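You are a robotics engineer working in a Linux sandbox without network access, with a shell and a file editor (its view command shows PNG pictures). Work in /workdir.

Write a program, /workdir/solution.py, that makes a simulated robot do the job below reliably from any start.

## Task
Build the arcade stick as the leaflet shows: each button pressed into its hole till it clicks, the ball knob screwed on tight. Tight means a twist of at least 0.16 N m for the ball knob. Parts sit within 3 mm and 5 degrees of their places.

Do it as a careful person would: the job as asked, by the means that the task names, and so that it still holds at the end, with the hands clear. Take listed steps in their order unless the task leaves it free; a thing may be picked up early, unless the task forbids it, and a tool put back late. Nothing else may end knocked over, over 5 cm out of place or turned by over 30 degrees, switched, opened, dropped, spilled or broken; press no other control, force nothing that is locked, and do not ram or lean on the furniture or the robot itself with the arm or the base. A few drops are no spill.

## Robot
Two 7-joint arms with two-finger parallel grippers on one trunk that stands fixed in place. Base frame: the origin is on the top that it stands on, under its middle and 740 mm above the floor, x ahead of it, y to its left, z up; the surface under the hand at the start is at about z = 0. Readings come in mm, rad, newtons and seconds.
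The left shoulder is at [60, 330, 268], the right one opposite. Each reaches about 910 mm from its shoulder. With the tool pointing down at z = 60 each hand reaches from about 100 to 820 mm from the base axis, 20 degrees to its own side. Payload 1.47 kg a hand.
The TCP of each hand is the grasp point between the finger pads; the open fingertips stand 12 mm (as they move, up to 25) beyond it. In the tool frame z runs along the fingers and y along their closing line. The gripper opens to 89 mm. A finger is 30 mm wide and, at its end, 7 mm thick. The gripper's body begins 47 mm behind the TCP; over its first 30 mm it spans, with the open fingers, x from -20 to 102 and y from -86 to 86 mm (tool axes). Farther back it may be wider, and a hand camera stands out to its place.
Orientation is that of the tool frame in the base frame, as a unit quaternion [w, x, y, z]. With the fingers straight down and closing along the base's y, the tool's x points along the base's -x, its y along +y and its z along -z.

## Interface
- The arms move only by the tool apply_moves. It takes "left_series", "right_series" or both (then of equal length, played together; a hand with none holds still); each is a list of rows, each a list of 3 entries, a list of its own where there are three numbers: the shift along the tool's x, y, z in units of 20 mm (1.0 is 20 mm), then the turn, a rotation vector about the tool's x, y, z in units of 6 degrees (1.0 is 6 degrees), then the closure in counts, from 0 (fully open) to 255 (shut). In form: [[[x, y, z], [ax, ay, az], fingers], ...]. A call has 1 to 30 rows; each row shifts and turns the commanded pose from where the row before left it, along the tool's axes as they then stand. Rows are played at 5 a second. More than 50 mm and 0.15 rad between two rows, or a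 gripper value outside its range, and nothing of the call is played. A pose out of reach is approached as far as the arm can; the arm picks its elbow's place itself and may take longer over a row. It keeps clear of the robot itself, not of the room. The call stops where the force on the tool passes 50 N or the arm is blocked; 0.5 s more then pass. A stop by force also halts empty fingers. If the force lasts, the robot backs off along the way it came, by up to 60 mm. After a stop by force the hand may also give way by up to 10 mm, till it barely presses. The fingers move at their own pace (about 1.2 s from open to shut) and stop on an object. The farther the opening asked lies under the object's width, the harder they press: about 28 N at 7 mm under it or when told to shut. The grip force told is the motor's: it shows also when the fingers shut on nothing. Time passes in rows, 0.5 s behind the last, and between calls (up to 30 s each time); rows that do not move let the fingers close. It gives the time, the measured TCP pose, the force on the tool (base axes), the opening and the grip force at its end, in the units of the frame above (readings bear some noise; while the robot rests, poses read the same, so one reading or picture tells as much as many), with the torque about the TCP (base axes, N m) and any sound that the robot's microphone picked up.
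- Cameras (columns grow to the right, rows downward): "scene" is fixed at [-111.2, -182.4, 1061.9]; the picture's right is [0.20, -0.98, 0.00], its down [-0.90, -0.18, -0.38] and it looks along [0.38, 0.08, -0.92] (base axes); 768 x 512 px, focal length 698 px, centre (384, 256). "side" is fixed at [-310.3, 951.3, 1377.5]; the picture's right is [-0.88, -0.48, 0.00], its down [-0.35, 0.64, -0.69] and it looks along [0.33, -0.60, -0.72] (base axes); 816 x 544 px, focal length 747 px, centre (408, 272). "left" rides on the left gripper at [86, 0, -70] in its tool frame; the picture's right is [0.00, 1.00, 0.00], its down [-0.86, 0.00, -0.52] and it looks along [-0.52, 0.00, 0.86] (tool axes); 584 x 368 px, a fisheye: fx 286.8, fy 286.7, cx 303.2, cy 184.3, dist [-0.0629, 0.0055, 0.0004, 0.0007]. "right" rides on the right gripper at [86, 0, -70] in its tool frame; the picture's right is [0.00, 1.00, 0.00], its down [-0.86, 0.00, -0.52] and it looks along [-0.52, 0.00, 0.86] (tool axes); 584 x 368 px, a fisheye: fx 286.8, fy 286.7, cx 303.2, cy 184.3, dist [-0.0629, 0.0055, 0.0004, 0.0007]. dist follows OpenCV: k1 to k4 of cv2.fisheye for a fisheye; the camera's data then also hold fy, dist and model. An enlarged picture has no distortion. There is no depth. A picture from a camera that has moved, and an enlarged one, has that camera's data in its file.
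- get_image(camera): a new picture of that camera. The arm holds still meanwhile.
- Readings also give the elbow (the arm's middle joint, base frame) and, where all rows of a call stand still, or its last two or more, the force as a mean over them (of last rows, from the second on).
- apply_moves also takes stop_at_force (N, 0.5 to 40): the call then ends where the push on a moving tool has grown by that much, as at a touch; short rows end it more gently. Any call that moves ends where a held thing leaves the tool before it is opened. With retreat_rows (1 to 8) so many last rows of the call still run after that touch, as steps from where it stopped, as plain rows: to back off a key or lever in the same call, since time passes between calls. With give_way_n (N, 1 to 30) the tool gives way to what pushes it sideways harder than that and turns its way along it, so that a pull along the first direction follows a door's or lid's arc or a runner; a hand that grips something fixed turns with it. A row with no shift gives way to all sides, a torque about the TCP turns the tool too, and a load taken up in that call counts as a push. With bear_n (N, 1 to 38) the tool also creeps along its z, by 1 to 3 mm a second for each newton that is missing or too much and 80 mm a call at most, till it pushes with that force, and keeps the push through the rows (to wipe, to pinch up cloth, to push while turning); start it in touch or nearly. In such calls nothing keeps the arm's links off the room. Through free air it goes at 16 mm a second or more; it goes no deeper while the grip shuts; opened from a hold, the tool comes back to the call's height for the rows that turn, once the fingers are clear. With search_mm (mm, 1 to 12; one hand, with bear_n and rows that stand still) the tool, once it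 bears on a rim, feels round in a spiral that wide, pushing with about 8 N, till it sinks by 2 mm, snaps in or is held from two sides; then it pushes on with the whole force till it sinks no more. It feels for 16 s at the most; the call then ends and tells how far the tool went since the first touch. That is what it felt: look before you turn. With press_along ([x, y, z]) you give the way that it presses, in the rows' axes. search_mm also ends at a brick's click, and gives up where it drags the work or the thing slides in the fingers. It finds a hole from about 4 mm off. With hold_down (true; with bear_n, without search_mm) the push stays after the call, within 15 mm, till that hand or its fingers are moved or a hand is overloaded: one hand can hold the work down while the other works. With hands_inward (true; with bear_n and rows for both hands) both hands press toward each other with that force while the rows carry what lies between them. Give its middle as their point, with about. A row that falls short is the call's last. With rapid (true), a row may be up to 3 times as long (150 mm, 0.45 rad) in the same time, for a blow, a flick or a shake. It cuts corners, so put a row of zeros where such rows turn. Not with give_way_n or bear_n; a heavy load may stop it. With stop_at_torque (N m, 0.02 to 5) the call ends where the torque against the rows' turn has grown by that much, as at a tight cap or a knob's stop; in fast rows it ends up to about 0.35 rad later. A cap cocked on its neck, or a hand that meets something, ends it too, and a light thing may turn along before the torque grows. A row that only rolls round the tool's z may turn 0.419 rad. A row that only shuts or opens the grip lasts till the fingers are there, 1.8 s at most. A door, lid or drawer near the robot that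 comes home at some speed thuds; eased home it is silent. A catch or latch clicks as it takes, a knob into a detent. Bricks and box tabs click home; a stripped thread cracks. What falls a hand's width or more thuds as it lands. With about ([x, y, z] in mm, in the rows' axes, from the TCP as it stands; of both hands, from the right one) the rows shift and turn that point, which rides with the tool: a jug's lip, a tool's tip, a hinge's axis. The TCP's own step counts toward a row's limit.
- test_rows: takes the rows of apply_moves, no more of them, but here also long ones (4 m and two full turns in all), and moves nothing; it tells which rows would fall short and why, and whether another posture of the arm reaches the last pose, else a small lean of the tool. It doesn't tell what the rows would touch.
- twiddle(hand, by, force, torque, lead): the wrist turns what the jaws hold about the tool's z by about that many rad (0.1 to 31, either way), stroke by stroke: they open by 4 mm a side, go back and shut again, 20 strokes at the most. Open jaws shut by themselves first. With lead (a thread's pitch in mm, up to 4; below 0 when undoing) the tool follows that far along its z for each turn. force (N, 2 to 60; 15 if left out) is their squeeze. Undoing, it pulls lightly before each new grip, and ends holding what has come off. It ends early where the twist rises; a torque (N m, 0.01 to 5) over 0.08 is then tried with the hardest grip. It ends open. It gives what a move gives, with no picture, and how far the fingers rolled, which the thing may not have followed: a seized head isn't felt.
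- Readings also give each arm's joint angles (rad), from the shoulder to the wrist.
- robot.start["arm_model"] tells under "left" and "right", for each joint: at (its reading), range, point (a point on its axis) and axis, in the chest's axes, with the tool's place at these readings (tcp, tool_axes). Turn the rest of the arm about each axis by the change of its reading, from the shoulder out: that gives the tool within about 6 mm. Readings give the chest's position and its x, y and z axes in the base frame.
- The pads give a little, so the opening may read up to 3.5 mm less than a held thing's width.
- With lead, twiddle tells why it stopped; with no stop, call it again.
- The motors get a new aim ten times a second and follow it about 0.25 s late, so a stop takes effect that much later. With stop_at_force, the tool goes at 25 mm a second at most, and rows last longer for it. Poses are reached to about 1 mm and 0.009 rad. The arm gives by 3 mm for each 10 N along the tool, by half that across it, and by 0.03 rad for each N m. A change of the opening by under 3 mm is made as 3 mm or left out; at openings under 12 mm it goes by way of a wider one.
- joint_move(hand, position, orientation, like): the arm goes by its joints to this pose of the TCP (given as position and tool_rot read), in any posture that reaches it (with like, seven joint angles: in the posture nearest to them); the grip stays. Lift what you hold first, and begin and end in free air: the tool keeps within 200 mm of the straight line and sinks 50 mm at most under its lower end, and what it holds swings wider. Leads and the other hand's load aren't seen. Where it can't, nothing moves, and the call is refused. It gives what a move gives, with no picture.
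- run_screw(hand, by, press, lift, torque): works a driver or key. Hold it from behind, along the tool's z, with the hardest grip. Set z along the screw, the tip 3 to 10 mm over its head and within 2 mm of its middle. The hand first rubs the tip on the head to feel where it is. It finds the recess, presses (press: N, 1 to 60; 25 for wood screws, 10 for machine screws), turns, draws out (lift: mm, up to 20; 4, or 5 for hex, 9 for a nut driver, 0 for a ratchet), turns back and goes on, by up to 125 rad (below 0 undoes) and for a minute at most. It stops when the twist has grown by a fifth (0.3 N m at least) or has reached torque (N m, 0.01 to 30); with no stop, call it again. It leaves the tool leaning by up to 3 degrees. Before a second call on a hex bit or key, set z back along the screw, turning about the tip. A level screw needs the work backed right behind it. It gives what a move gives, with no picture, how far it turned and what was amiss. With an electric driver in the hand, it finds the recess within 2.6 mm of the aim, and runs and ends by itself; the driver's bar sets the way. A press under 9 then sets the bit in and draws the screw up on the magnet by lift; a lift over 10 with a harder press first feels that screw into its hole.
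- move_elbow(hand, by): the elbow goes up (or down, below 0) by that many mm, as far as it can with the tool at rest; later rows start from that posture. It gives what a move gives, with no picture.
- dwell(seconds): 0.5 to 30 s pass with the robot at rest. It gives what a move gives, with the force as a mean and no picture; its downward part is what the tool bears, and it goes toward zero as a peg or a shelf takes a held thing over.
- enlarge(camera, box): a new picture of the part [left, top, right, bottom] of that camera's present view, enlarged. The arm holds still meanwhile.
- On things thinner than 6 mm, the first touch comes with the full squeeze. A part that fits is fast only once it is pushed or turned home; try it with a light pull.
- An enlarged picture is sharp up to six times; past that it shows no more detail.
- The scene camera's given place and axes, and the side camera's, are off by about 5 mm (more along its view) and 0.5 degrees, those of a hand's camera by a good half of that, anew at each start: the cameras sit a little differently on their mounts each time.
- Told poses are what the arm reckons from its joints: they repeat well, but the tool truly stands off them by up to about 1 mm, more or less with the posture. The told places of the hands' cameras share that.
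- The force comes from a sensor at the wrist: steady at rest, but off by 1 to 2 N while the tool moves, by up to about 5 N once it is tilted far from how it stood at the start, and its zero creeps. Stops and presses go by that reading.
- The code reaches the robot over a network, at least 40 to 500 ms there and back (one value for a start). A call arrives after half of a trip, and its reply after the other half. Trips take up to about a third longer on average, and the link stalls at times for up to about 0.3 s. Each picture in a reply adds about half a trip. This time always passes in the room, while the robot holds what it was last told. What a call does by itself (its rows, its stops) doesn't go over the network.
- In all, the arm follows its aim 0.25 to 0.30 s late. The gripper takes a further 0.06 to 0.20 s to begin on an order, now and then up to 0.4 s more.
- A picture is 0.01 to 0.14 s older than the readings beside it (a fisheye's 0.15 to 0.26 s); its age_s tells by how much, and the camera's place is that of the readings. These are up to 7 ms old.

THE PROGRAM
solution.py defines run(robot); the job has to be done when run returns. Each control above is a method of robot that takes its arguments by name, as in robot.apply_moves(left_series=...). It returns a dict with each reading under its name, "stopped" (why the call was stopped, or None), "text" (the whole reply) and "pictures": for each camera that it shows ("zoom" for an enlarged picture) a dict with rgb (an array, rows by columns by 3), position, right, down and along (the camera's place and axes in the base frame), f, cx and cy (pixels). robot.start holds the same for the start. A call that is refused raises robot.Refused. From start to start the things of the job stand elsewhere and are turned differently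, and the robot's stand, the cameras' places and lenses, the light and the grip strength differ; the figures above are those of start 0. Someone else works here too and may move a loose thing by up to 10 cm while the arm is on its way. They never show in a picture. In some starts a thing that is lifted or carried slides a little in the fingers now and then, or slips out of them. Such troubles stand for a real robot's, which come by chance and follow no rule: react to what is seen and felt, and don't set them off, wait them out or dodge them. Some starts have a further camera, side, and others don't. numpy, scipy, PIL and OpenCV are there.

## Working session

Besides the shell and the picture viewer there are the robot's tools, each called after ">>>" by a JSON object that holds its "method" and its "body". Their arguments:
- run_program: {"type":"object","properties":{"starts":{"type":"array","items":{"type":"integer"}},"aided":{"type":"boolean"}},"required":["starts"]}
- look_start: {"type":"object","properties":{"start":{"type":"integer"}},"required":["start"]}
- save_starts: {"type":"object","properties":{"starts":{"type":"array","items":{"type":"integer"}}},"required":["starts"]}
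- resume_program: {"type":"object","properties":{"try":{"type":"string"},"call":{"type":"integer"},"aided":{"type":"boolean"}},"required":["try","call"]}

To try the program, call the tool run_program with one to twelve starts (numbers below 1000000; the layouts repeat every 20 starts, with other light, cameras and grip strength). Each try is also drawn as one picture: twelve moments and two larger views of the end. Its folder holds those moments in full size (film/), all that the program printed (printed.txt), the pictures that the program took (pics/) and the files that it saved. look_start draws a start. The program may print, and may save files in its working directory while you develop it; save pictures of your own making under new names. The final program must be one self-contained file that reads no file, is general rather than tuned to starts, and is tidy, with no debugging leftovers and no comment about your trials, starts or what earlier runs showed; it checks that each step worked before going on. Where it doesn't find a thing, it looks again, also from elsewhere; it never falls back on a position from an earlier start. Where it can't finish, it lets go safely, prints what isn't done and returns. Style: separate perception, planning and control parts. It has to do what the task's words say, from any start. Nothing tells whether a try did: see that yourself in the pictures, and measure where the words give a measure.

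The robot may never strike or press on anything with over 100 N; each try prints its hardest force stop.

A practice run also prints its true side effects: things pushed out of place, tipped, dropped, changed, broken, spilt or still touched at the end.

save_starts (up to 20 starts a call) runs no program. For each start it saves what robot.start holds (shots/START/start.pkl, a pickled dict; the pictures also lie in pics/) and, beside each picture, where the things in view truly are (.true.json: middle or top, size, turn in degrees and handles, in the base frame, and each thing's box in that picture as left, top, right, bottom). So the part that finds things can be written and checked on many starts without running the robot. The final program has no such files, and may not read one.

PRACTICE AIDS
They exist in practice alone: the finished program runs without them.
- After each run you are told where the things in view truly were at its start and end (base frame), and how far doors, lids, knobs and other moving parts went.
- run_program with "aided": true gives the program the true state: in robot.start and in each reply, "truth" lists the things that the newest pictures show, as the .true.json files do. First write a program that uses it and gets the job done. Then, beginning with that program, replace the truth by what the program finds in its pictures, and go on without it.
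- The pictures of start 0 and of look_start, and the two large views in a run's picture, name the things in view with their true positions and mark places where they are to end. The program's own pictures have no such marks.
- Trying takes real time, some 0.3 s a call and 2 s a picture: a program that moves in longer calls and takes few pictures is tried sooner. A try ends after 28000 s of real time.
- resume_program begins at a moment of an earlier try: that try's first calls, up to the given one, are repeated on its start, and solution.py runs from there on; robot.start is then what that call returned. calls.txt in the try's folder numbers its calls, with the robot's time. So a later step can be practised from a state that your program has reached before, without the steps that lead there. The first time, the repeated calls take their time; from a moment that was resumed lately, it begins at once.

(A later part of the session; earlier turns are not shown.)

```bash
cd /workdir && ls -la . src tmp runs && cat build.sh && wc -l src/*.py && cat src/00_head.py src/10_geometry.py
```

```text
.:
total 136
drwxr-xr-x  9 agent agent  4096 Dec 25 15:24 .
drwxr-xr-x 22 root  root   4096 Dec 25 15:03 ..
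drwxr-xr-x  2 agent agent  4096 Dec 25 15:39 __pycache__
-rwxr-xr-x  1 agent agent   340 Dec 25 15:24 build.sh
-rw-r--r--  1 agent agent 39069 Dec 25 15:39 core.py
-rw-r--r--  1 agent agent  4170 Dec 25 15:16 lib0.py
drwxr-xr-x  2 agent agent  4096 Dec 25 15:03 pics
drwxr-xr-x 12 agent agent  4096 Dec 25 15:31 runs
drwxr-xr-x 22 agent agent  4096 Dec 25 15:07 shots
-rw-r--r--  1 agent agent 39069 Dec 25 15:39 solution.py
drwxr-xr-x  2 agent agent  4096 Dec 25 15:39 src
drwxr-xr-x  3 agent agent  4096 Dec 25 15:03 start0
drwxr-xr-x  2 agent agent  4096 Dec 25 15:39 tmp

runs:
total 48
drwxr-xr-x 12 agent agent 4096 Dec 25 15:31 .
drwxr-xr-x  9 agent agent 4096 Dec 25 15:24 ..
drwxr-xr-x  3 agent agent 4096 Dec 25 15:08 002_start6
drwxr-xr-x  4 agent agent 4096 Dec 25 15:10 003_start0
drwxr-xr-x  4 agent agent 4096 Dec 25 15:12 004_start0
drwxr-xr-x  4 agent agent 4096 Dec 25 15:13 005_start0
drwxr-xr-x  4 agent agent 4096 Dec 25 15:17 006_start0
drwxr-xr-x  4 agent agent 4096 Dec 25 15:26 007_start0
drwxr-xr-x  4 agent agent 4096 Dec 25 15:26 007_start15
drwxr-xr-x  4 agent agent 4096 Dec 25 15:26 007_start4
drwxr-xr-x  4 agent agent 4096 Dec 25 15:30 008_start0
drwxr-xr-x  4 agent agent 4096 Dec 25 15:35 009_start0

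src:
total 60
drwxr-xr-x 2 agent agent 4096 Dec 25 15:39 .
drwxr-xr-x 9 agent agent 4096 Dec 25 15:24 ..
-rw-r--r-- 1 agent agent 2997 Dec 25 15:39 00_head.py
-rw-r--r-- 1 agent agent 3960 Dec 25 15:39 10_geometry.py
-rw-r--r-- 1 agent agent 4595 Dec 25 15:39 20_view.py
-rw-r--r-- 1 agent agent 7307 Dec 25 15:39 22_case.py
-rw-r--r-- 1 agent agent 7403 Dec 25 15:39 24_parts.py
-rw-r--r-- 1 agent agent 5435 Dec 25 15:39 26_washer.py
-rw-r--r-- 1 agent agent 1115 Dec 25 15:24 30_plan.py
-rw-r--r-- 1 agent agent 6243 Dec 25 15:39 40_arm.py

tmp:
total 14644
drwxr-xr-x 2 agent agent    4096 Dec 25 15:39 .
drwxr-xr-x 9 agent agent    4096 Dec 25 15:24 ..
-rw-r--r-- 1 agent agent    2437 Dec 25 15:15 c1.py
-rw-r--r-- 1 agent agent    1941 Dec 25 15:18 c2.py
-rw-r--r-- 1 agent agent    1374 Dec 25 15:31 col.py
-rw-r--r-- 1 agent agent     657 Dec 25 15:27 dev.py
-rw-r--r-- 1 agent agent     253 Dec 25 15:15 dv.py
-rw-r--r-- 1 agent agent    1199 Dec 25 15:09 e1.py
-rw-r--r-- 1 agent agent    1819 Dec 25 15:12 e2.py
-rw-r--r-- 1 agent agent    1389 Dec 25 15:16 e3.py
-rw-r--r-- 1 agent agent    2209 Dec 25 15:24 e4.py
-rw-r--r-- 1 agent agent    1999 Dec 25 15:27 e5.py
-rw-r--r-- 1 agent agent     392 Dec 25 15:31 e6.py
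-rw-r--r-- 1 agent agent 1180907 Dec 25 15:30 m1.png
-rw-r--r-- 1 agent agent 2646547 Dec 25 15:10 m2.png
-rw-r--r-- 1 agent agent     643 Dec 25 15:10 mont.py
-rw-r--r-- 1 agent agent 2358422 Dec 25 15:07 scenes0.png
-rw-r--r-- 1 agent agent 2132692 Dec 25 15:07 scenes1.png
-rw-r--r-- 1 agent agent 2240030 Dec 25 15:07 scenes2.png
-rw-r--r-- 1 agent agent 2263173 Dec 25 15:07 scenes3.png
-rw-r--r-- 1 agent agent 2091366 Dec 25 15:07 scenes4.png
-rw-r--r-- 1 agent agent     334 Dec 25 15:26 show4.py
-rw-r--r-- 1 agent agent    1542 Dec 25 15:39 t1.py
-rw-r--r-- 1 agent agent     702 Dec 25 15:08 truth.py
#!/bin/bash
cd /workdir; python3 - "$@" <<'P'
import glob,sys
parts=[open(f).read().strip('\n') for f in sorted(glob.glob('src/*.py'))]
open('core.py','w').write('\n\n\n'.join(parts)+'\n')
parts+=[open(f).read().strip('\n') for f in sys.argv[1:]]
open('solution.py','w').write('\n\n\n'.join(parts)+'\n')
P
python3 -m py_compile solution.py
   74 src/00_head.py
  132 src/10_geometry.py
   95 src/20_view.py
  149 src/22_case.py
  148 src/24_parts.py
  106 src/26_washer.py
   22 src/30_plan.py
  137 src/40_arm.py
  863 total
"""Builds the arcade stick as its leaflet shows.

Order: the red, yellow, green and blue pairs of buttons, then the shaft sleeve,
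the dust washer and the ball knob.  Lengths are in mm and forces in newtons;
points are in the base frame unless a name says otherwise.

Sections: the kit, geometry, perception, planning, control, the job.
"""
import itertools
from dataclasses import dataclass

import cv2
import numpy as np
from scipy.ndimage import gaussian_filter, gaussian_filter1d, map_coordinates
from scipy.optimize import least_squares
from scipy.spatial.transform import Rotation

# =============================================================================
# The kit and the hand
# =============================================================================

# The case, in its own frame: origin under its middle, y from the buttons to the stick.
CASE_HALF = np.array([105.0, 150.0])
PANEL_Z = 52.0
HOLE_RADIUS = 15.0
HOLES = np.array([(x + row, y) for x, y in ((-24, 0), (-10, -37), (-10, -76), (-17, -115))
                  for row in (0, 39)], float)
HOLE_COLOURS = ("red", "red", "yellow", "yellow", "green", "green", "blue", "blue")
SHAFT = np.array([0.0, 88.0])
SHAFT_TOP_Z = 89.0
RING_RADIUS = 36.0          # printed on the panel round the shaft
HOLDER_Z = 20.0


@dataclass(frozen=True)
class Kind:
    """A kind of part.  Its shape is a stack of cylinders with rounded edges, each
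    given as (bottom, top, radius, rounding) along the axis from the part's foot."""
    name: str
    colour: str
    height: float
    pieces: tuple
    levels: tuple           # heights at which its foot can stand

    @property
    def radius(self):
        return max(piece[2] for piece in self.pieces)


FLANGE_Z = 24.0             # a button's flange above its foot
BUTTON_SHAPE = ((0.0, 25.0, 14.5, 1.0), (FLANGE_Z, 27.0, 16.55, 1.0), (26.0, 32.0, 12.5, 1.0))
BUTTON_LEVELS = (0.0, 4.0, HOLDER_Z, PANEL_Z - FLANGE_Z + 1.2, PANEL_Z)
BUTTONS = {colour: Kind(f"{colour} button", colour, 32.0, BUTTON_SHAPE, BUTTON_LEVELS)
           for colour in HOLE_COLOURS}
SLEEVE = Kind("shaft sleeve", "orange", 27.0, ((0.0, 27.0, 6.5, 0.5),), (0.0, HOLDER_Z, PANEL_Z))
WASHER = Kind("dust washer", "black", 2.0, ((0.0, 2.0, 18.0, 0.2),), (0.0, HOLDER_Z, 28.0, PANEL_Z))
WASHER_BORE = 7.0
BALL = Kind("ball knob", "orange", 33.0, ((-2.0, 33.0, 17.5, 17.5),), (0.0, HOLDER_Z, PANEL_Z))

# Hue (degrees), its tolerance and the least saturation, with the panel as white.
COLOURS = {"red": (357.0, 16.0, 0.5), "orange": (22.5, 9.5, 0.66), "yellow": (49.0, 11.0, 0.7),
           "green": (118.0, 32.0, 0.35), "blue": (226.0, 20.0, 0.42)}

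# The hand, in the tool frame.
CAMERA_PLACE = np.array([86.0, 0.0, -70.0])
CAMERA_PITCH = 31.1         # degrees between the camera's view and the fingers
FULL_GAP = 88.8
FINGER_HALF_WIDTH = 15.0
FINGER_THICKNESS = 7.0
SHOULDERS = {"left": np.array([60.0, 330.0]), "right": np.array([60.0, -330.0])}


class Trouble(Exception):
    """A step could not be done."""
# =============================================================================
# Geometry
# =============================================================================

UP = np.array([0.0, 0.0, 1.0])
FINGERS_DOWN = np.diag([-1.0, 1.0, -1.0])


def unit(vector):
    return vector / np.linalg.norm(vector, axis=-1, keepdims=True)


def at_height(xy, z):
    xy = np.asarray(xy, float)[..., :2]
    return np.concatenate([xy, np.full(xy.shape[:-1] + (1,), float(z))], axis=-1)


def turn(rotation_vector):
    return Rotation.from_rotvec(rotation_vector).as_matrix()


def turn_vector(matrix):
    return Rotation.from_matrix(matrix).as_rotvec()


def yaw(degrees):
    return turn(np.radians(degrees) * UP)


def bearing(vector):
    return float(np.degrees(np.arctan2(vector[1], vector[0])))


def wrap(degrees):
    return (degrees + 180.0) % 360.0 - 180.0


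def angle_between(a, b):
    return float(np.degrees(np.arctan2(np.linalg.norm(np.cross(a, b)), np.dot(a, b))))


def swing(start, end):
    """The smallest rotation that takes one direction to another."""
    axis = np.cross(start, end)
    if np.linalg.norm(axis) < 1e-9:
        return np.eye(3) if np.dot(start, end) > 0 else FINGERS_DOWN
    return turn(unit(axis) * np.radians(angle_between(start, end)))


def tool_axes(heading, pitch=0.0):
    """Fingers down.  At heading 0 the camera is on the robot's side of the hand;
    a positive pitch swings the fingertips toward the camera's side."""
    return yaw(heading) @ turn([0.0, np.radians(pitch), 0.0]) @ FINGERS_DOWN


def heading_and_lean(axes):
    """Splits an orientation into a heading and a rotation vector about a level axis."""
    lean = swing(-UP, axes[:, 2])
    heading = bearing(-(lean.T @ axes)[:, 0])
    return heading, yaw(-heading) @ turn_vector(lean)


def fingertip_reach(gap):
    """How far the fingertips stand beyond the TCP: the fingers swing on 55 mm links."""
    return np.sqrt(55.0 ** 2 - (35.5 - (FULL_GAP - gap) / 2) ** 2) - 30.3


@dataclass
class Pose:
    position: np.ndarray
    axes: np.ndarray

    def to_base(self, points):
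        return self.position + np.asarray(points, float) @ self.axes.T

    def to_local(self, points):
        return (np.asarray(points, float) - self.position) @ self.axes

    def moved(self, shift):
        return Pose(self.position + shift, self.axes)

    def at_z(self, z):
        return Pose(at_height(self.position, z), self.axes)


@dataclass
class Case:
    middle: np.ndarray
    heading: float

    def to_base(self, xy, z=PANEL_Z):
        return at_height(self.middle + np.asarray(xy, float) @ yaw(self.heading)[:2, :2].T, z)

    def to_local(self, points):
        return (np.asarray(points, float)[..., :2] - self.middle) @ yaw(self.heading)[:2, :2]

    def covers(self, point, margin=0.0):
        return bool(np.all(np.abs(self.to_local(point)) < CASE_HALF + margin))


@dataclass
class Part:
    """A part where it is seen; the axis points from its foot to its top."""
    kind: Kind
    middle: np.ndarray
    axis: np.ndarray

    @property
    def foot(self):
        return self.middle - self.axis * self.kind.height / 2

    @property
    def tilt(self):
        return angle_between(self.axis, UP)

    def seen_from(self, pose):
        return Part(self.kind, pose.to_local(self.middle), self.axis @ pose.axes)

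    def carried_by(self, pose):
        return Part(self.kind, pose.to_base(self.middle), pose.axes @ self.axis)

    def rims(self):
        """For each piece, points round its two ends."""
        across = swing(UP, self.axis)[:, :2]
        angles = np.radians(np.arange(0, 360, 15.0))
        circle = np.column_stack([np.cos(angles), np.sin(angles)]) @ across.T
        return [np.vstack([self.foot + z * self.axis + radius * circle for z in (bottom, top)])
                for bottom, top, radius, _ in self.kind.pieces]


def standing(kind, xy, foot_z):
    return Part(kind, at_height(xy, foot_z + kind.height / 2), UP)
```

```bash
cd /workdir && cat src/20_view.py src/22_case.py
```

```text
# =============================================================================
# Perception: cameras
# =============================================================================

class View:
    """A picture and its camera.  The mount is the camera's offset from its told
    place: a shift (mm) and a turn (rad) in the camera's own axes.  White is the
    panel's colour in this camera."""

    def __init__(self, picture, mount=np.zeros(6), white=np.ones(3)):
        self.picture = picture
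        self.white = white
        self.rgb = picture.get("rgb")
        told = np.column_stack([picture["right"], picture["down"], picture["along"]])
        self.origin = np.asarray(picture["position"], float) + told @ mount[:3]
        self.axes = told @ turn(mount[3:])
        self.focal = np.array([picture["f"], picture.get("fy", picture["f"])], float)
        self.centre = np.array([picture["cx"], picture["cy"]], float) - 0.5
        self.fisheye = picture["dist"] if picture.get("model") == "fisheye" else None

    def _bend(self, angle):
        return angle * (1 + sum(k * angle ** (2 * n + 2) for n, k in enumerate(self.fisheye)))

    def project(self, points):
        local = (np.asarray(points, float) - self.origin) @ self.axes
        if self.fisheye is None:
            scale = 1.0 / np.maximum(local[..., 2], 1e-3)
        else:
            radius = np.maximum(np.hypot(local[..., 0], local[..., 1]), 1e-9)
            scale = self._bend(np.arctan2(radius, local[..., 2])) / radius
        return local[..., :2] * scale[..., None] * self.focal + self.centre

    def rays(self, pixels):
        flat = (np.asarray(pixels, float) - self.centre) / self.focal
        depth = np.ones(flat.shape[:-1])
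        if self.fisheye is not None:
            bent = np.maximum(np.linalg.norm(flat, axis=-1), 1e-9)
            angle = bent.copy()
            for _ in range(8):
                angle += bent - self._bend(angle)
            depth = bent / np.tan(angle)
        return unit(np.concatenate([flat, depth[..., None]], axis=-1)) @ self.axes.T

    def on_level(self, pixels, z):
        rays = self.rays(pixels)
        return self.origin + rays * (z - self.origin[2]) / np.minimum(rays[..., 2:], -1e-3)

    def sample(self, channel, points):
        """Values of a one-channel image where the points are seen; NaN outside it."""
        pixels = self.project(points)
        return map_coordinates(channel, [pixels[..., 1], pixels[..., 0]], order=1, cval=np.nan)

    def grey(self):
        return gaussian_filter(self.rgb.mean(axis=2), 0.8)

    def balanced(self, image=None, blur=1.0):
        image = self.rgb if image is None else image
        return cv2.GaussianBlur((image / self.white).astype(np.float32), (0, 0), blur)

    def scale_at(self, point):
        """Pixels per mm."""
        return self.focal[0] / np.linalg.norm(point - self.origin)

    def outline_mask(self, part):
        mask = np.zeros(self.rgb.shape[:2], np.uint8)
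        for rim in part.rims():
            pixels = np.clip(self.project(rim), -3000, 3000)
            cv2.fillConvexPoly(mask, cv2.convexHull(np.round(pixels).astype(np.int32)), 1)
        return mask

    def plan(self, z, low, high, step=1.0, image=None):
        """The level plane at z as a map (rows along x, columns along y), and where it is seen."""
        x, y = np.meshgrid(np.arange(low[0], high[0], step), np.arange(low[1], high[1], step),
                           indexing="ij")
        pixels = self.project(at_height(np.stack([x, y], axis=-1), z)).astype(np.float32)
        seen = np.all((pixels >= 0) & (pixels <= np.array(self.rgb.shape[1::-1]) - 1), axis=-1)
        image = self.rgb if image is None else image
        return cv2.remap(image, pixels[..., 0], pixels[..., 1], cv2.INTER_LINEAR), seen


def disc(radius):
    size = 2 * int(round(radius)) + 1
    return cv2.getStructuringElement(cv2.MORPH_ELLIPSE, (size, size))


def round_spots(mask, least, most):
    """Middles and radii of the largest circles that fit into a mask, the widest first."""
    depth = cv2.distanceTransform(mask.astype(np.uint8), cv2.DIST_L2, cv2.DIST_MASK_PRECISE)
    depth = cv2.GaussianBlur(depth, (0, 0), 1.5)
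    cells = np.argwhere((depth >= least) & (depth == cv2.dilate(depth, disc(least))))
    spots = []
    for cell in sorted(cells, key=lambda cell: -depth[tuple(cell)]):
        if all(np.linalg.norm(cell - other) > 1.5 * radius for other, radius in spots):
            spots.append((cell.astype(float), float(depth[tuple(cell)])))
    return [(cell, radius) for cell, radius in spots if radius <= most]
# =============================================================================
# Perception: the case
# =============================================================================

def hole_candidates(view, low, high):
    """Middles of dark or coloured spots of a hole's size that lie in a bright surface."""
    image, seen = view.plan(PANEL_Z, low, high)
    light = cv2.GaussianBlur(image.min(axis=2).astype(np.float32), (0, 0), 1.0)
    around = cv2.morphologyEx(light, cv2.MORPH_CLOSE, np.ones((45, 45), np.uint8))
    spots = round_spots((light < 0.6 * around) & seen, 10.0, 19.0)
    return np.array([cell + low for cell, _ in spots]).reshape(-1, 2)


def find_case(view):
    """The case as told by its pattern of holes, empty or filled, or None."""
    spots = hole_candidates(view, np.array([50.0, -650.0]), np.array([700.0, 650.0]))
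    best = (np.inf, None)
    for first, second in itertools.permutations(spots, 2):
        if abs(np.linalg.norm(second - first) - 39.0) > 4.0:
            continue
        heading = bearing(second - first)
        for hole in HOLES[::2]:
            case = Case(first - (yaw(heading)[:2, :2] @ hole), heading)
            apart = np.linalg.norm(case.to_base(HOLES)[:, None, :2] - spots, axis=2)
            matched = apart.min(axis=1) < 9.0
            if matched.sum() < 7:
                continue
            model, found = HOLES[matched], spots[apart.argmin(axis=1)[matched]]
            spread = (model - model.mean(axis=0)) @ [1, 1j], (found - found.mean(axis=0)) @ [1, 1j]
            fitted = float(np.degrees(np.angle(np.vdot(*spread))))
            case = Case(found.mean(axis=0) - yaw(fitted)[:2, :2] @ model.mean(axis=0), fitted)
            error = np.linalg.norm(case.to_base(model)[:, :2] - found, axis=1).mean()
            if error < 2.5 and error - matched.sum() < best[0]:
                best = (error - matched.sum(), case)
    return best[1]


def circle_profiles(view, channel, middle, radius, angles, reach):
    """Image values across a level circle: the points (angle by offset) and their values."""
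    offsets = np.arange(-reach, reach + 0.01, 0.1)
    outward = np.column_stack([np.cos(angles), np.sin(angles), np.zeros(len(angles))])
    points = middle + outward[:, None] * (radius + offsets)[None, :, None]
    values = view.sample(channel, points)
    seen = ~np.isnan(values).any(axis=1)
    return points[seen], gaussian_filter1d(values[seen], 2.0, axis=1)


def peaks(points, response):
    """The point of the highest response along each profile, refined between samples."""
    rows = np.arange(len(response))
    top = response[:, 1:-1].argmax(axis=1) + 1
    before, here, after = (response[rows, top + k] for k in (-1, 0, 1))
    shift = np.clip(0.5 * (before - after) / np.minimum(before - 2 * here + after, -1e-9), -1, 1)
    return points[rows, top] + shift[:, None] * (points[rows, top + 1] - points[rows, top]), here


def panel_marks(view, case, empty_holes, reach):
    """Pixels on the panel's circles, as rows of (u, v, circle's x, circle's y, radius).

    Of a hole only the half nearer the camera is used: the far half shows its wall."""
    grey = view.grey()
    marks = [np.zeros((0, 5))]
    circles = [(HOLES[index], HOLE_RADIUS) for index in empty_holes] + [(SHAFT, RING_RADIUS)]
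    for place, radius in circles:
        middle = case.to_base(place)
        if radius == HOLE_RADIUS:
            angles = np.radians(bearing(view.origin - middle) + np.linspace(-90, 90, 36))
        else:
            angles = np.radians(np.arange(0, 360, 3.0))
        points, values = circle_profiles(view, grey, middle, radius, angles, reach)
        if not len(points):
            continue
        if radius == HOLE_RADIUS:
            found, _ = peaks(points, np.gradient(values, axis=1))
            clear = values[:, 0] < 0.6 * values[:, -1]
        else:
            found, darkest = peaks(points, -values)
            clear = -darkest < 0.85 * np.minimum(values[:, 0], values[:, -1])
        pixels = view.project(found[clear])
        marks.append(np.column_stack([pixels, np.tile([*place, radius], (len(pixels), 1))]))
    return np.vstack(marks)


def mark_errors(view, case, marks, z=PANEL_Z):
    """How far the marks lie off their circles, in mm as seen from 200 mm away."""
    points = view.on_level(marks[:, :2], z)
    off = np.linalg.norm(case.to_local(points) - marks[:, 2:4], axis=1) - marks[:, 4]
    return off * 200.0 / np.linalg.norm(points - view.origin, axis=1)


def calibrate(pictures, case):
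    """Finds a hand camera's mount and the case together from several views of the bare panel.

    Returns the mount, the case and the typical error that is left."""
    count = len(pictures)
    scale = np.array([1.0, 1.0, 1.0, 0.003, 0.003, 0.003])

    def unpack(values):
        return (values[:6] * scale, Case(values[6:8], values[8]), PANEL_Z + values[9],
                values[10:].reshape(count, 3))

    def views_of(values):
        mount, _, z, wander = unpack(values)
        views = [View(picture, mount) for picture in pictures]
        for view, shift in zip(views, wander):
            view.origin = view.origin + shift + (PANEL_Z - z) * UP
        return views

    def errors(values, marks):
        _, seen_case, z, wander = unpack(values)
        fits = [mark_errors(view, seen_case, rows) / 0.4 for view, rows in zip(views_of(values), marks)]
        return np.concatenate(fits + [values[:6] / 3.0, [(z - PANEL_Z) / 0.4], wander.ravel() / 0.3])

    values = np.concatenate([np.zeros(6), case.middle, [case.heading], np.zeros(1 + 3 * count)])
    for reach in (9.0, 4.0, 1.5):
        marks = [panel_marks(view, unpack(values)[1], range(len(HOLES)), reach)
                 for view in views_of(values)]
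        fit = least_squares(errors, values, args=(marks,), loss="soft_l1", max_nfev=30)
        values = fit.x
    enough = sum(len(rows) for rows in marks) > 120 * count
    mount, case, _, _ = unpack(values)
    return mount, case, 0.4 * float(np.median(np.abs(fit.fun))) if enough else np.inf


def panel_white(views, case):
    """The panel's colour, scaled to a green of one."""
    between = case.to_base([(x, y) for x in np.linspace(-50, 55, 15) for y in (-18, -56, -96)])
    colours = np.vstack([np.column_stack([view.sample(view.rgb[..., k].astype(float), between)
                                          for k in range(3)]) for view in views])
    colours = colours[np.nan_to_num(colours[:, 1]) > np.nanmedian(colours[:, 1])]
    return np.median(colours / colours[:, 1:2], axis=0)


def refine_case(view, case, empty_holes):
    """The case shifted so that its circles fit this view, or None where they don't."""
    for reach in (6.0, 2.0):
        marks = panel_marks(view, case, empty_holes, reach)
        if len(marks) < 15:
            return None
        start = case

        def errors(values):
            moved = Case(start.middle + values[:2], start.heading + values[2])
            return np.append(mark_errors(view, moved, marks) / 0.3, values * [0.1, 0.1, 2.0])

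        fit = least_squares(errors, np.zeros(3), loss="cauchy")
        case = Case(start.middle + fit.x[:2], start.heading + fit.x[2])
    fitting = np.abs(mark_errors(view, case, marks)) < 0.5
    return case if fitting.sum() >= 15 and fitting.mean() > 0.55 else None
```

```bash
cd /workdir && cat src/24_parts.py src/26_washer.py src/30_plan.py
```

```text
# =============================================================================
# Perception: the coloured parts
# =============================================================================

def colour_mask(image, colour):
    """Where a white-balanced image has one of the kit's colours."""
    hue, saturation, value = cv2.split(cv2.cvtColor(image / 255.0, cv2.COLOR_RGB2HSV))
    middle, tolerance, least = COLOURS[colour]
    return (np.abs(wrap(hue - middle)) < tolerance) & (saturation > least) & (value > 0.07)


def bare_table(view, points):
    """Whether the wooden top is seen at each of the points."""
    hue, saturation, _ = cv2.split(cv2.cvtColor(view.balanced() / 255.0, cv2.COLOR_RGB2HSV))
    wood = (np.abs(hue - 37.0) < 12.0) & (saturation > 0.3) & (saturation < 0.72)
    return np.nan_to_num(view.sample(wood.astype(float), at_height(points, 0.0))) > 0.5


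def part_mask(view, kind, known):
    """A kind's colour in a view, without the parts whose places are known."""
    mask = colour_mask(view.balanced(), kind.colour)
    for other in known:
        if other.kind.colour == kind.colour:
            mask &= cv2.dilate(view.outline_mask(other), disc(1.2 * view.scale_at(other.middle))) == 0
    contours, _ = cv2.findContours(mask.astype(np.uint8), cv2.RETR_EXTERNAL, cv2.CHAIN_APPROX_NONE)
    return cv2.drawContours(np.zeros(mask.shape, np.uint8), contours, -1, 1, cv2.FILLED)


def spot_parts(view, kind, case, known=()):
    """Rough middles of what may be parts of a kind in a wide view."""
    if kind is WASHER:
        return spot_washers(view, case)
    low, high = case.middle - [330.0, 650.0], case.middle + [330.0, 650.0]
    level = 26.0
    mask, seen = view.plan(level, low, high, image=part_mask(view, kind, known) * 255)
    least, most = (3.2, 10.0) if kind is SLEEVE else (10.0, 25.0)
    places = []
    for cell, _ in round_spots((mask > 127) & seen, least, most):
        place = at_height(cell + low, level)
        raised = view.on_level(view.project(place), PANEL_Z + 12.0)
        places.append(raised if case.covers(raised) else place)
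    return places


def outline_rays(view, kind, near, known=()):
    """Rays along the edge of the kind's patch of colour nearest a point, and the patch."""
    scale = view.scale_at(near)
    mask = cv2.morphologyEx(part_mask(view, kind, known), cv2.MORPH_OPEN, disc(scale))
    contours, _ = cv2.findContours(mask, cv2.RETR_EXTERNAL, cv2.CHAIN_APPROX_NONE)
    contours = [c for c in contours if cv2.contourArea(c) > 1.2 * (kind.radius * scale) ** 2]
    if not contours:
        return None
    pixel = tuple(float(value) for value in view.project(near))
    contour = max(contours, key=lambda c: cv2.pointPolygonTest(c, pixel, True))
    patch = cv2.drawContours(np.zeros_like(mask), [contour], -1, 1, cv2.FILLED)
    pixels = contour[:, 0].astype(float)
    pixels = pixels[np.all((pixels > 1) & (pixels < np.array(mask.shape[::-1]) - 2), axis=1)]
    if len(pixels) < 0.6 * len(contour):
        return None
    return Outline(view, view.rays(pixels[np.linspace(0, len(pixels) - 1, 80).astype(int)]), patch)


@dataclass
class Outline:
    view: View
    rays: np.ndarray
    patch: np.ndarray

    def misses(self, part):
        """How far each ray passes the part's surface; below zero where it goes through."""
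        start = self.view.origin - part.foot
        nearest = (part.middle - self.view.origin) @ self.rays.T
        start_up, ray_up = start @ part.axis, (self.rays @ part.axis)[:, None]
        start_out = (self.rays @ start)[:, None]
        rows, best = np.arange(len(self.rays)), np.inf
        for bottom, top, radius, rounding in part.kind.pieces:
            along = nearest
            for span in (24.0, 3.0, 0.4):
                steps = along[:, None] + np.linspace(-span, span, 17)
                up = start_up + steps * ray_up
                out = np.sqrt(np.maximum(start @ start + steps * (2 * start_out + steps) - up ** 2, 0.0))
                wide = out - radius + rounding
                tall = np.abs(up - (bottom + top) / 2) - (top - bottom) / 2 + rounding
                distance = (np.hypot(np.maximum(wide, 0), np.maximum(tall, 0))
                            + np.minimum(np.maximum(wide, tall), 0) - rounding)
                closest = distance.argmin(axis=1)
                along = steps[rows, closest]
            best = np.minimum(best, distance[rows, closest])
        return best


def outline_misfit(outlines, part):
    """0 where all outlines follow the part, 1 where none does.  A glossy side can
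    lose its colour, so an edge inside the part counts less than one outside."""
    misses = np.concatenate([outline.misses(part) for outline in outlines])
    return float(np.mean(np.minimum((misses / 0.9) ** 2, np.where(misses > 0, 1.5, 0.7))))


def fit_part(outlines, start, shifts, turns, stiffness=None):
    """Fits a part to outlines by moving it along the given shifts and about the given axes.
    Stiffness holds each of these freedoms near its start."""
    shifts, turns = np.reshape(shifts, (-1, 3)), np.reshape(turns, (-1, 3))
    count = len(shifts) + len(turns)
    stiffness = np.full(count, 0.01) if stiffness is None else np.asarray(stiffness)

    def placed(values):
        rotation = turn(np.radians(3.0) * values[len(shifts):] @ turns)
        return Part(start.kind, start.middle + values[:len(shifts)] @ shifts, rotation @ start.axis)

    def errors(values, scale):
        misses = np.concatenate([outline.misses(placed(values)) for outline in outlines]) / scale
        return np.append(np.sign(misses) * np.sqrt(np.log1p(misses ** 2)), values * stiffness)

    values = np.zeros(count)
    for scale in (4.0, 1.2, 0.45):
        values = least_squares(lambda v: errors(v - 100.0, scale), values + 100.0, diff_step=5e-4,
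                               x_scale=1.0, max_nfev=12, xtol=1e-4).x - 100.0
    return placed(values)


def rough_middle(outlines):
    """The point nearest the middle rays of the outlines."""
    across = [np.eye(3) - np.outer(ray, ray) for ray in (unit(o.rays.mean(axis=0)) for o in outlines)]
    return np.linalg.solve(sum(across), sum(a @ o.view.origin for a, o in zip(across, outlines)))


def locate_part(views, kind, near, known=()):
    """A part's place and axis from close views from different sides, or None."""
    if kind is WASHER:
        return locate_washer(views, near)
    outlines = [outline_rays(view, kind, near, known) for view in views]
    if any(outline is None for outline in outlines):
        return None
    middle = rough_middle(outlines)
    if np.linalg.norm(middle - near) > 60.0:
        return None
    upright = fit_part(outlines, Part(kind, middle, UP), np.eye(3), [])
    level = min(kind.levels, key=lambda z: abs(z - upright.foot[2]))
    if abs(level - upright.foot[2]) < 2.5:
        upright = fit_part(outlines, standing(kind, upright.middle, level), np.eye(3)[:2], [])
    fits = [(outline_misfit(outlines, upright) - 0.06, upright)]
    if kind is not BALL and fits[0][0] > 0.1:
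        starts = [UP, -UP] + [yaw(heading)[:, 0] for heading in range(0, 360, 45)]
        for axis in starts:
            part = fit_part(outlines, Part(kind, middle, axis), np.eye(3), swing(UP, axis).T[:2])
            fits.append((outline_misfit(outlines, part), part))
    misfit, part = min(fits, key=lambda fit: fit[0])
    return part if misfit < 0.45 else None
# =============================================================================
# Perception: the washer
# =============================================================================

def washer_channel(view):
    """An image in which the washer is lower than the holder, the panel and the table:
    it is darker than all three and less blue than the holder."""
    image = np.log(view.balanced() + 4.0)
    return image.mean(axis=2) + np.clip(2.0 * (image[..., 2] - image[..., 0]), -0.3, 0.5)


def ring_response(image, step):
    """For each cell of a map, how well a dark ring of the washer's size fits round it."""
    reach = int(25.0 / step)
    x, y = np.mgrid[-reach:reach + 1, -reach:reach + 1] * step
    radius, sector = np.hypot(x, y), ((np.degrees(np.arctan2(y, x)) + 360.0) // 45.0) % 8

    def mean_over(region):
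        return cv2.filter2D(image, -1, (region / region.sum()).astype(np.float32))

    bore = mean_over(radius < 4.5)
    rings = [mean_over((radius > 10.0) & (radius < 16.5) & (sector == k)) for k in range(8)]
    rims = [mean_over((radius > 19.5) & (radius < 23.0) & (sector == k)) for k in range(8)]
    outer = np.sort(np.array(rims) - rings, axis=0)[1:4].mean(axis=0)
    return np.minimum(bore - np.max(rings, axis=0), outer)


def ring_places(view, z, low, high, step=1.0):
    """Places in a level plane where the washer may lie, each with its score."""
    image, seen = view.plan(z, low, high, step, washer_channel(view))
    whole = cv2.erode(seen.astype(np.uint8), disc(20.0 / step)) > 0
    response = ring_response(image, step) * whole
    cells = np.argwhere((response > 0.04) & (response == cv2.dilate(response, disc(15.0 / step))))
    return [(float(response[tuple(cell)]), at_height(low + cell * step, z)) for cell in cells]


def spot_washers(view, case):
    low, high = case.middle - [330.0, 650.0], case.middle + [330.0, 650.0]
    found = [place for place in ring_places(view, 24.0, low, high) if not case.covers(place[1])]
    found += [place for place in ring_places(view, PANEL_Z + 2.0, low, high) if case.covers(place[1])]
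    return [place for _, place in sorted(found, key=lambda place: -place[0])[:4]]


def washer_edges(view, washer, reach):
    """Rays along the edges of the washer's outline, with the radius that each belongs to."""
    channel = washer_channel(view)
    frame = Pose(washer.middle, swing(UP, washer.axis))
    angles = np.radians(np.arange(0, 360, 6.0))
    outward = np.column_stack([np.cos(angles), np.sin(angles), np.zeros(len(angles))])
    offsets = np.arange(-reach, reach + 0.01, 0.1)
    rays, radii = [], []
    for radius, sign in ((WASHER.radius, 1.0), (WASHER_BORE, -1.0)):
        points = frame.to_base(outward[:, None] * (radius + offsets)[None, :, None])
        values = view.sample(channel, points)
        seen = ~np.isnan(values).any(axis=1)
        slope = sign * gaussian_filter1d(values[seen], 3.0, axis=1, order=1)
        found, strength = peaks(points[seen], slope)
        rays.append(unit(found[strength > 0.008] - view.origin))
        radii.append(np.full(len(rays[-1]), radius))
    return np.vstack(rays), np.concatenate(radii)


def washer_misses(view, edges, washer):
    """How far each edge ray passes from the washer's material."""
    rays, radii = edges
    faces = []
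    for side in (-1.0, 1.0):
        face = washer.middle + side * washer.axis * WASHER.height / 2
        along = ((face - view.origin) @ washer.axis) / (rays @ washer.axis)
        faces.append(np.linalg.norm(view.origin + along[:, None] * rays - face, axis=1))
    return np.where(radii > WASHER_BORE, np.min(faces, axis=0) - radii, radii - np.max(faces, axis=0))


def fit_washer(views, start, shifts, turns, stiffness, reaches=(3.0, 1.5, 1.0), use_bore=True):
    """Fits the washer to its edges.  Returns it with the share of its outline that was found."""
    shifts, turns = np.reshape(shifts, (-1, 3)), np.reshape(turns, (-1, 3))

    def placed(values):
        rotation = turn(np.radians(3.0) * values[len(shifts):] @ turns)
        return Part(WASHER, start.middle + values[:len(shifts)] @ shifts, rotation @ start.axis)

    def misses(values):
        return np.concatenate([washer_misses(view, found, placed(values))[use_bore | (found[1] > WASHER_BORE)]
                               for view, found in zip(views, edges)])

    values = np.zeros(len(shifts) + len(turns))
    for reach in reaches:
        edges = [washer_edges(view, placed(values), reach) for view in views]
        values = least_squares(lambda v: np.append(misses(v) / (0.25 * reach), v * stiffness),
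                               values, loss="cauchy", max_nfev=20).x
    share = np.sum(np.abs(misses(values)) < 0.4) / (len(views) * (120.0 if use_bore else 60.0))
    return placed(values), float(share)


def locate_washer(views, near):
    """The washer lying flat, from close views from different sides, or None."""
    best = (0.45, None)
    for level in WASHER.levels:
        middle = views[-1].on_level(views[-1].project(near), level + WASHER.height)
        places = ring_places(views[-1], middle[2], middle[:2] - 50.0, middle[:2] + 50.0, 0.5)
        if places:
            start = standing(WASHER, max(places, key=lambda place: place[0])[1], level)
            washer, share = fit_washer(views, start, np.eye(3), [], [0.01, 0.01, 1.0], use_bore=False)
            if share > best[0]:
                best = (share, washer)
    return best[1]
# =============================================================================
# Planning
# =============================================================================

INWARD = {"left": 90.0, "right": -90.0}     # the heading with the camera toward the other arm


def looking_at(target, distance, heading, pitch=CAMERA_PITCH):
    """The tool pose that puts a point in the middle of the hand camera's picture."""
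    axes = tool_axes(heading, pitch)
    along = axes @ [-np.sin(np.radians(CAMERA_PITCH)), 0.0, np.cos(np.radians(CAMERA_PITCH))]
    return Pose(target - distance * along - axes @ CAMERA_PLACE, axes)


def calibration_poses(side, case):
    """Views of the holes that differ in roll, place, height and pitch."""
    middle = case.to_base(HOLES.mean(axis=0))
    inward = INWARD[side]
    rolls = [Pose(middle + 135.0 * UP, tool_axes(inward * share)) for share in (0.0, 1.0, 2.0)]
    aside = yaw(inward) @ [20.0, 70.0, 0.0]
    shifts = [Pose(middle + 100.0 * UP + aside * [sign, 1.0, 0.0], tool_axes(inward)) for sign in (1, -1)]
    return rolls + shifts + [looking_at(middle, 230.0, inward)]
```

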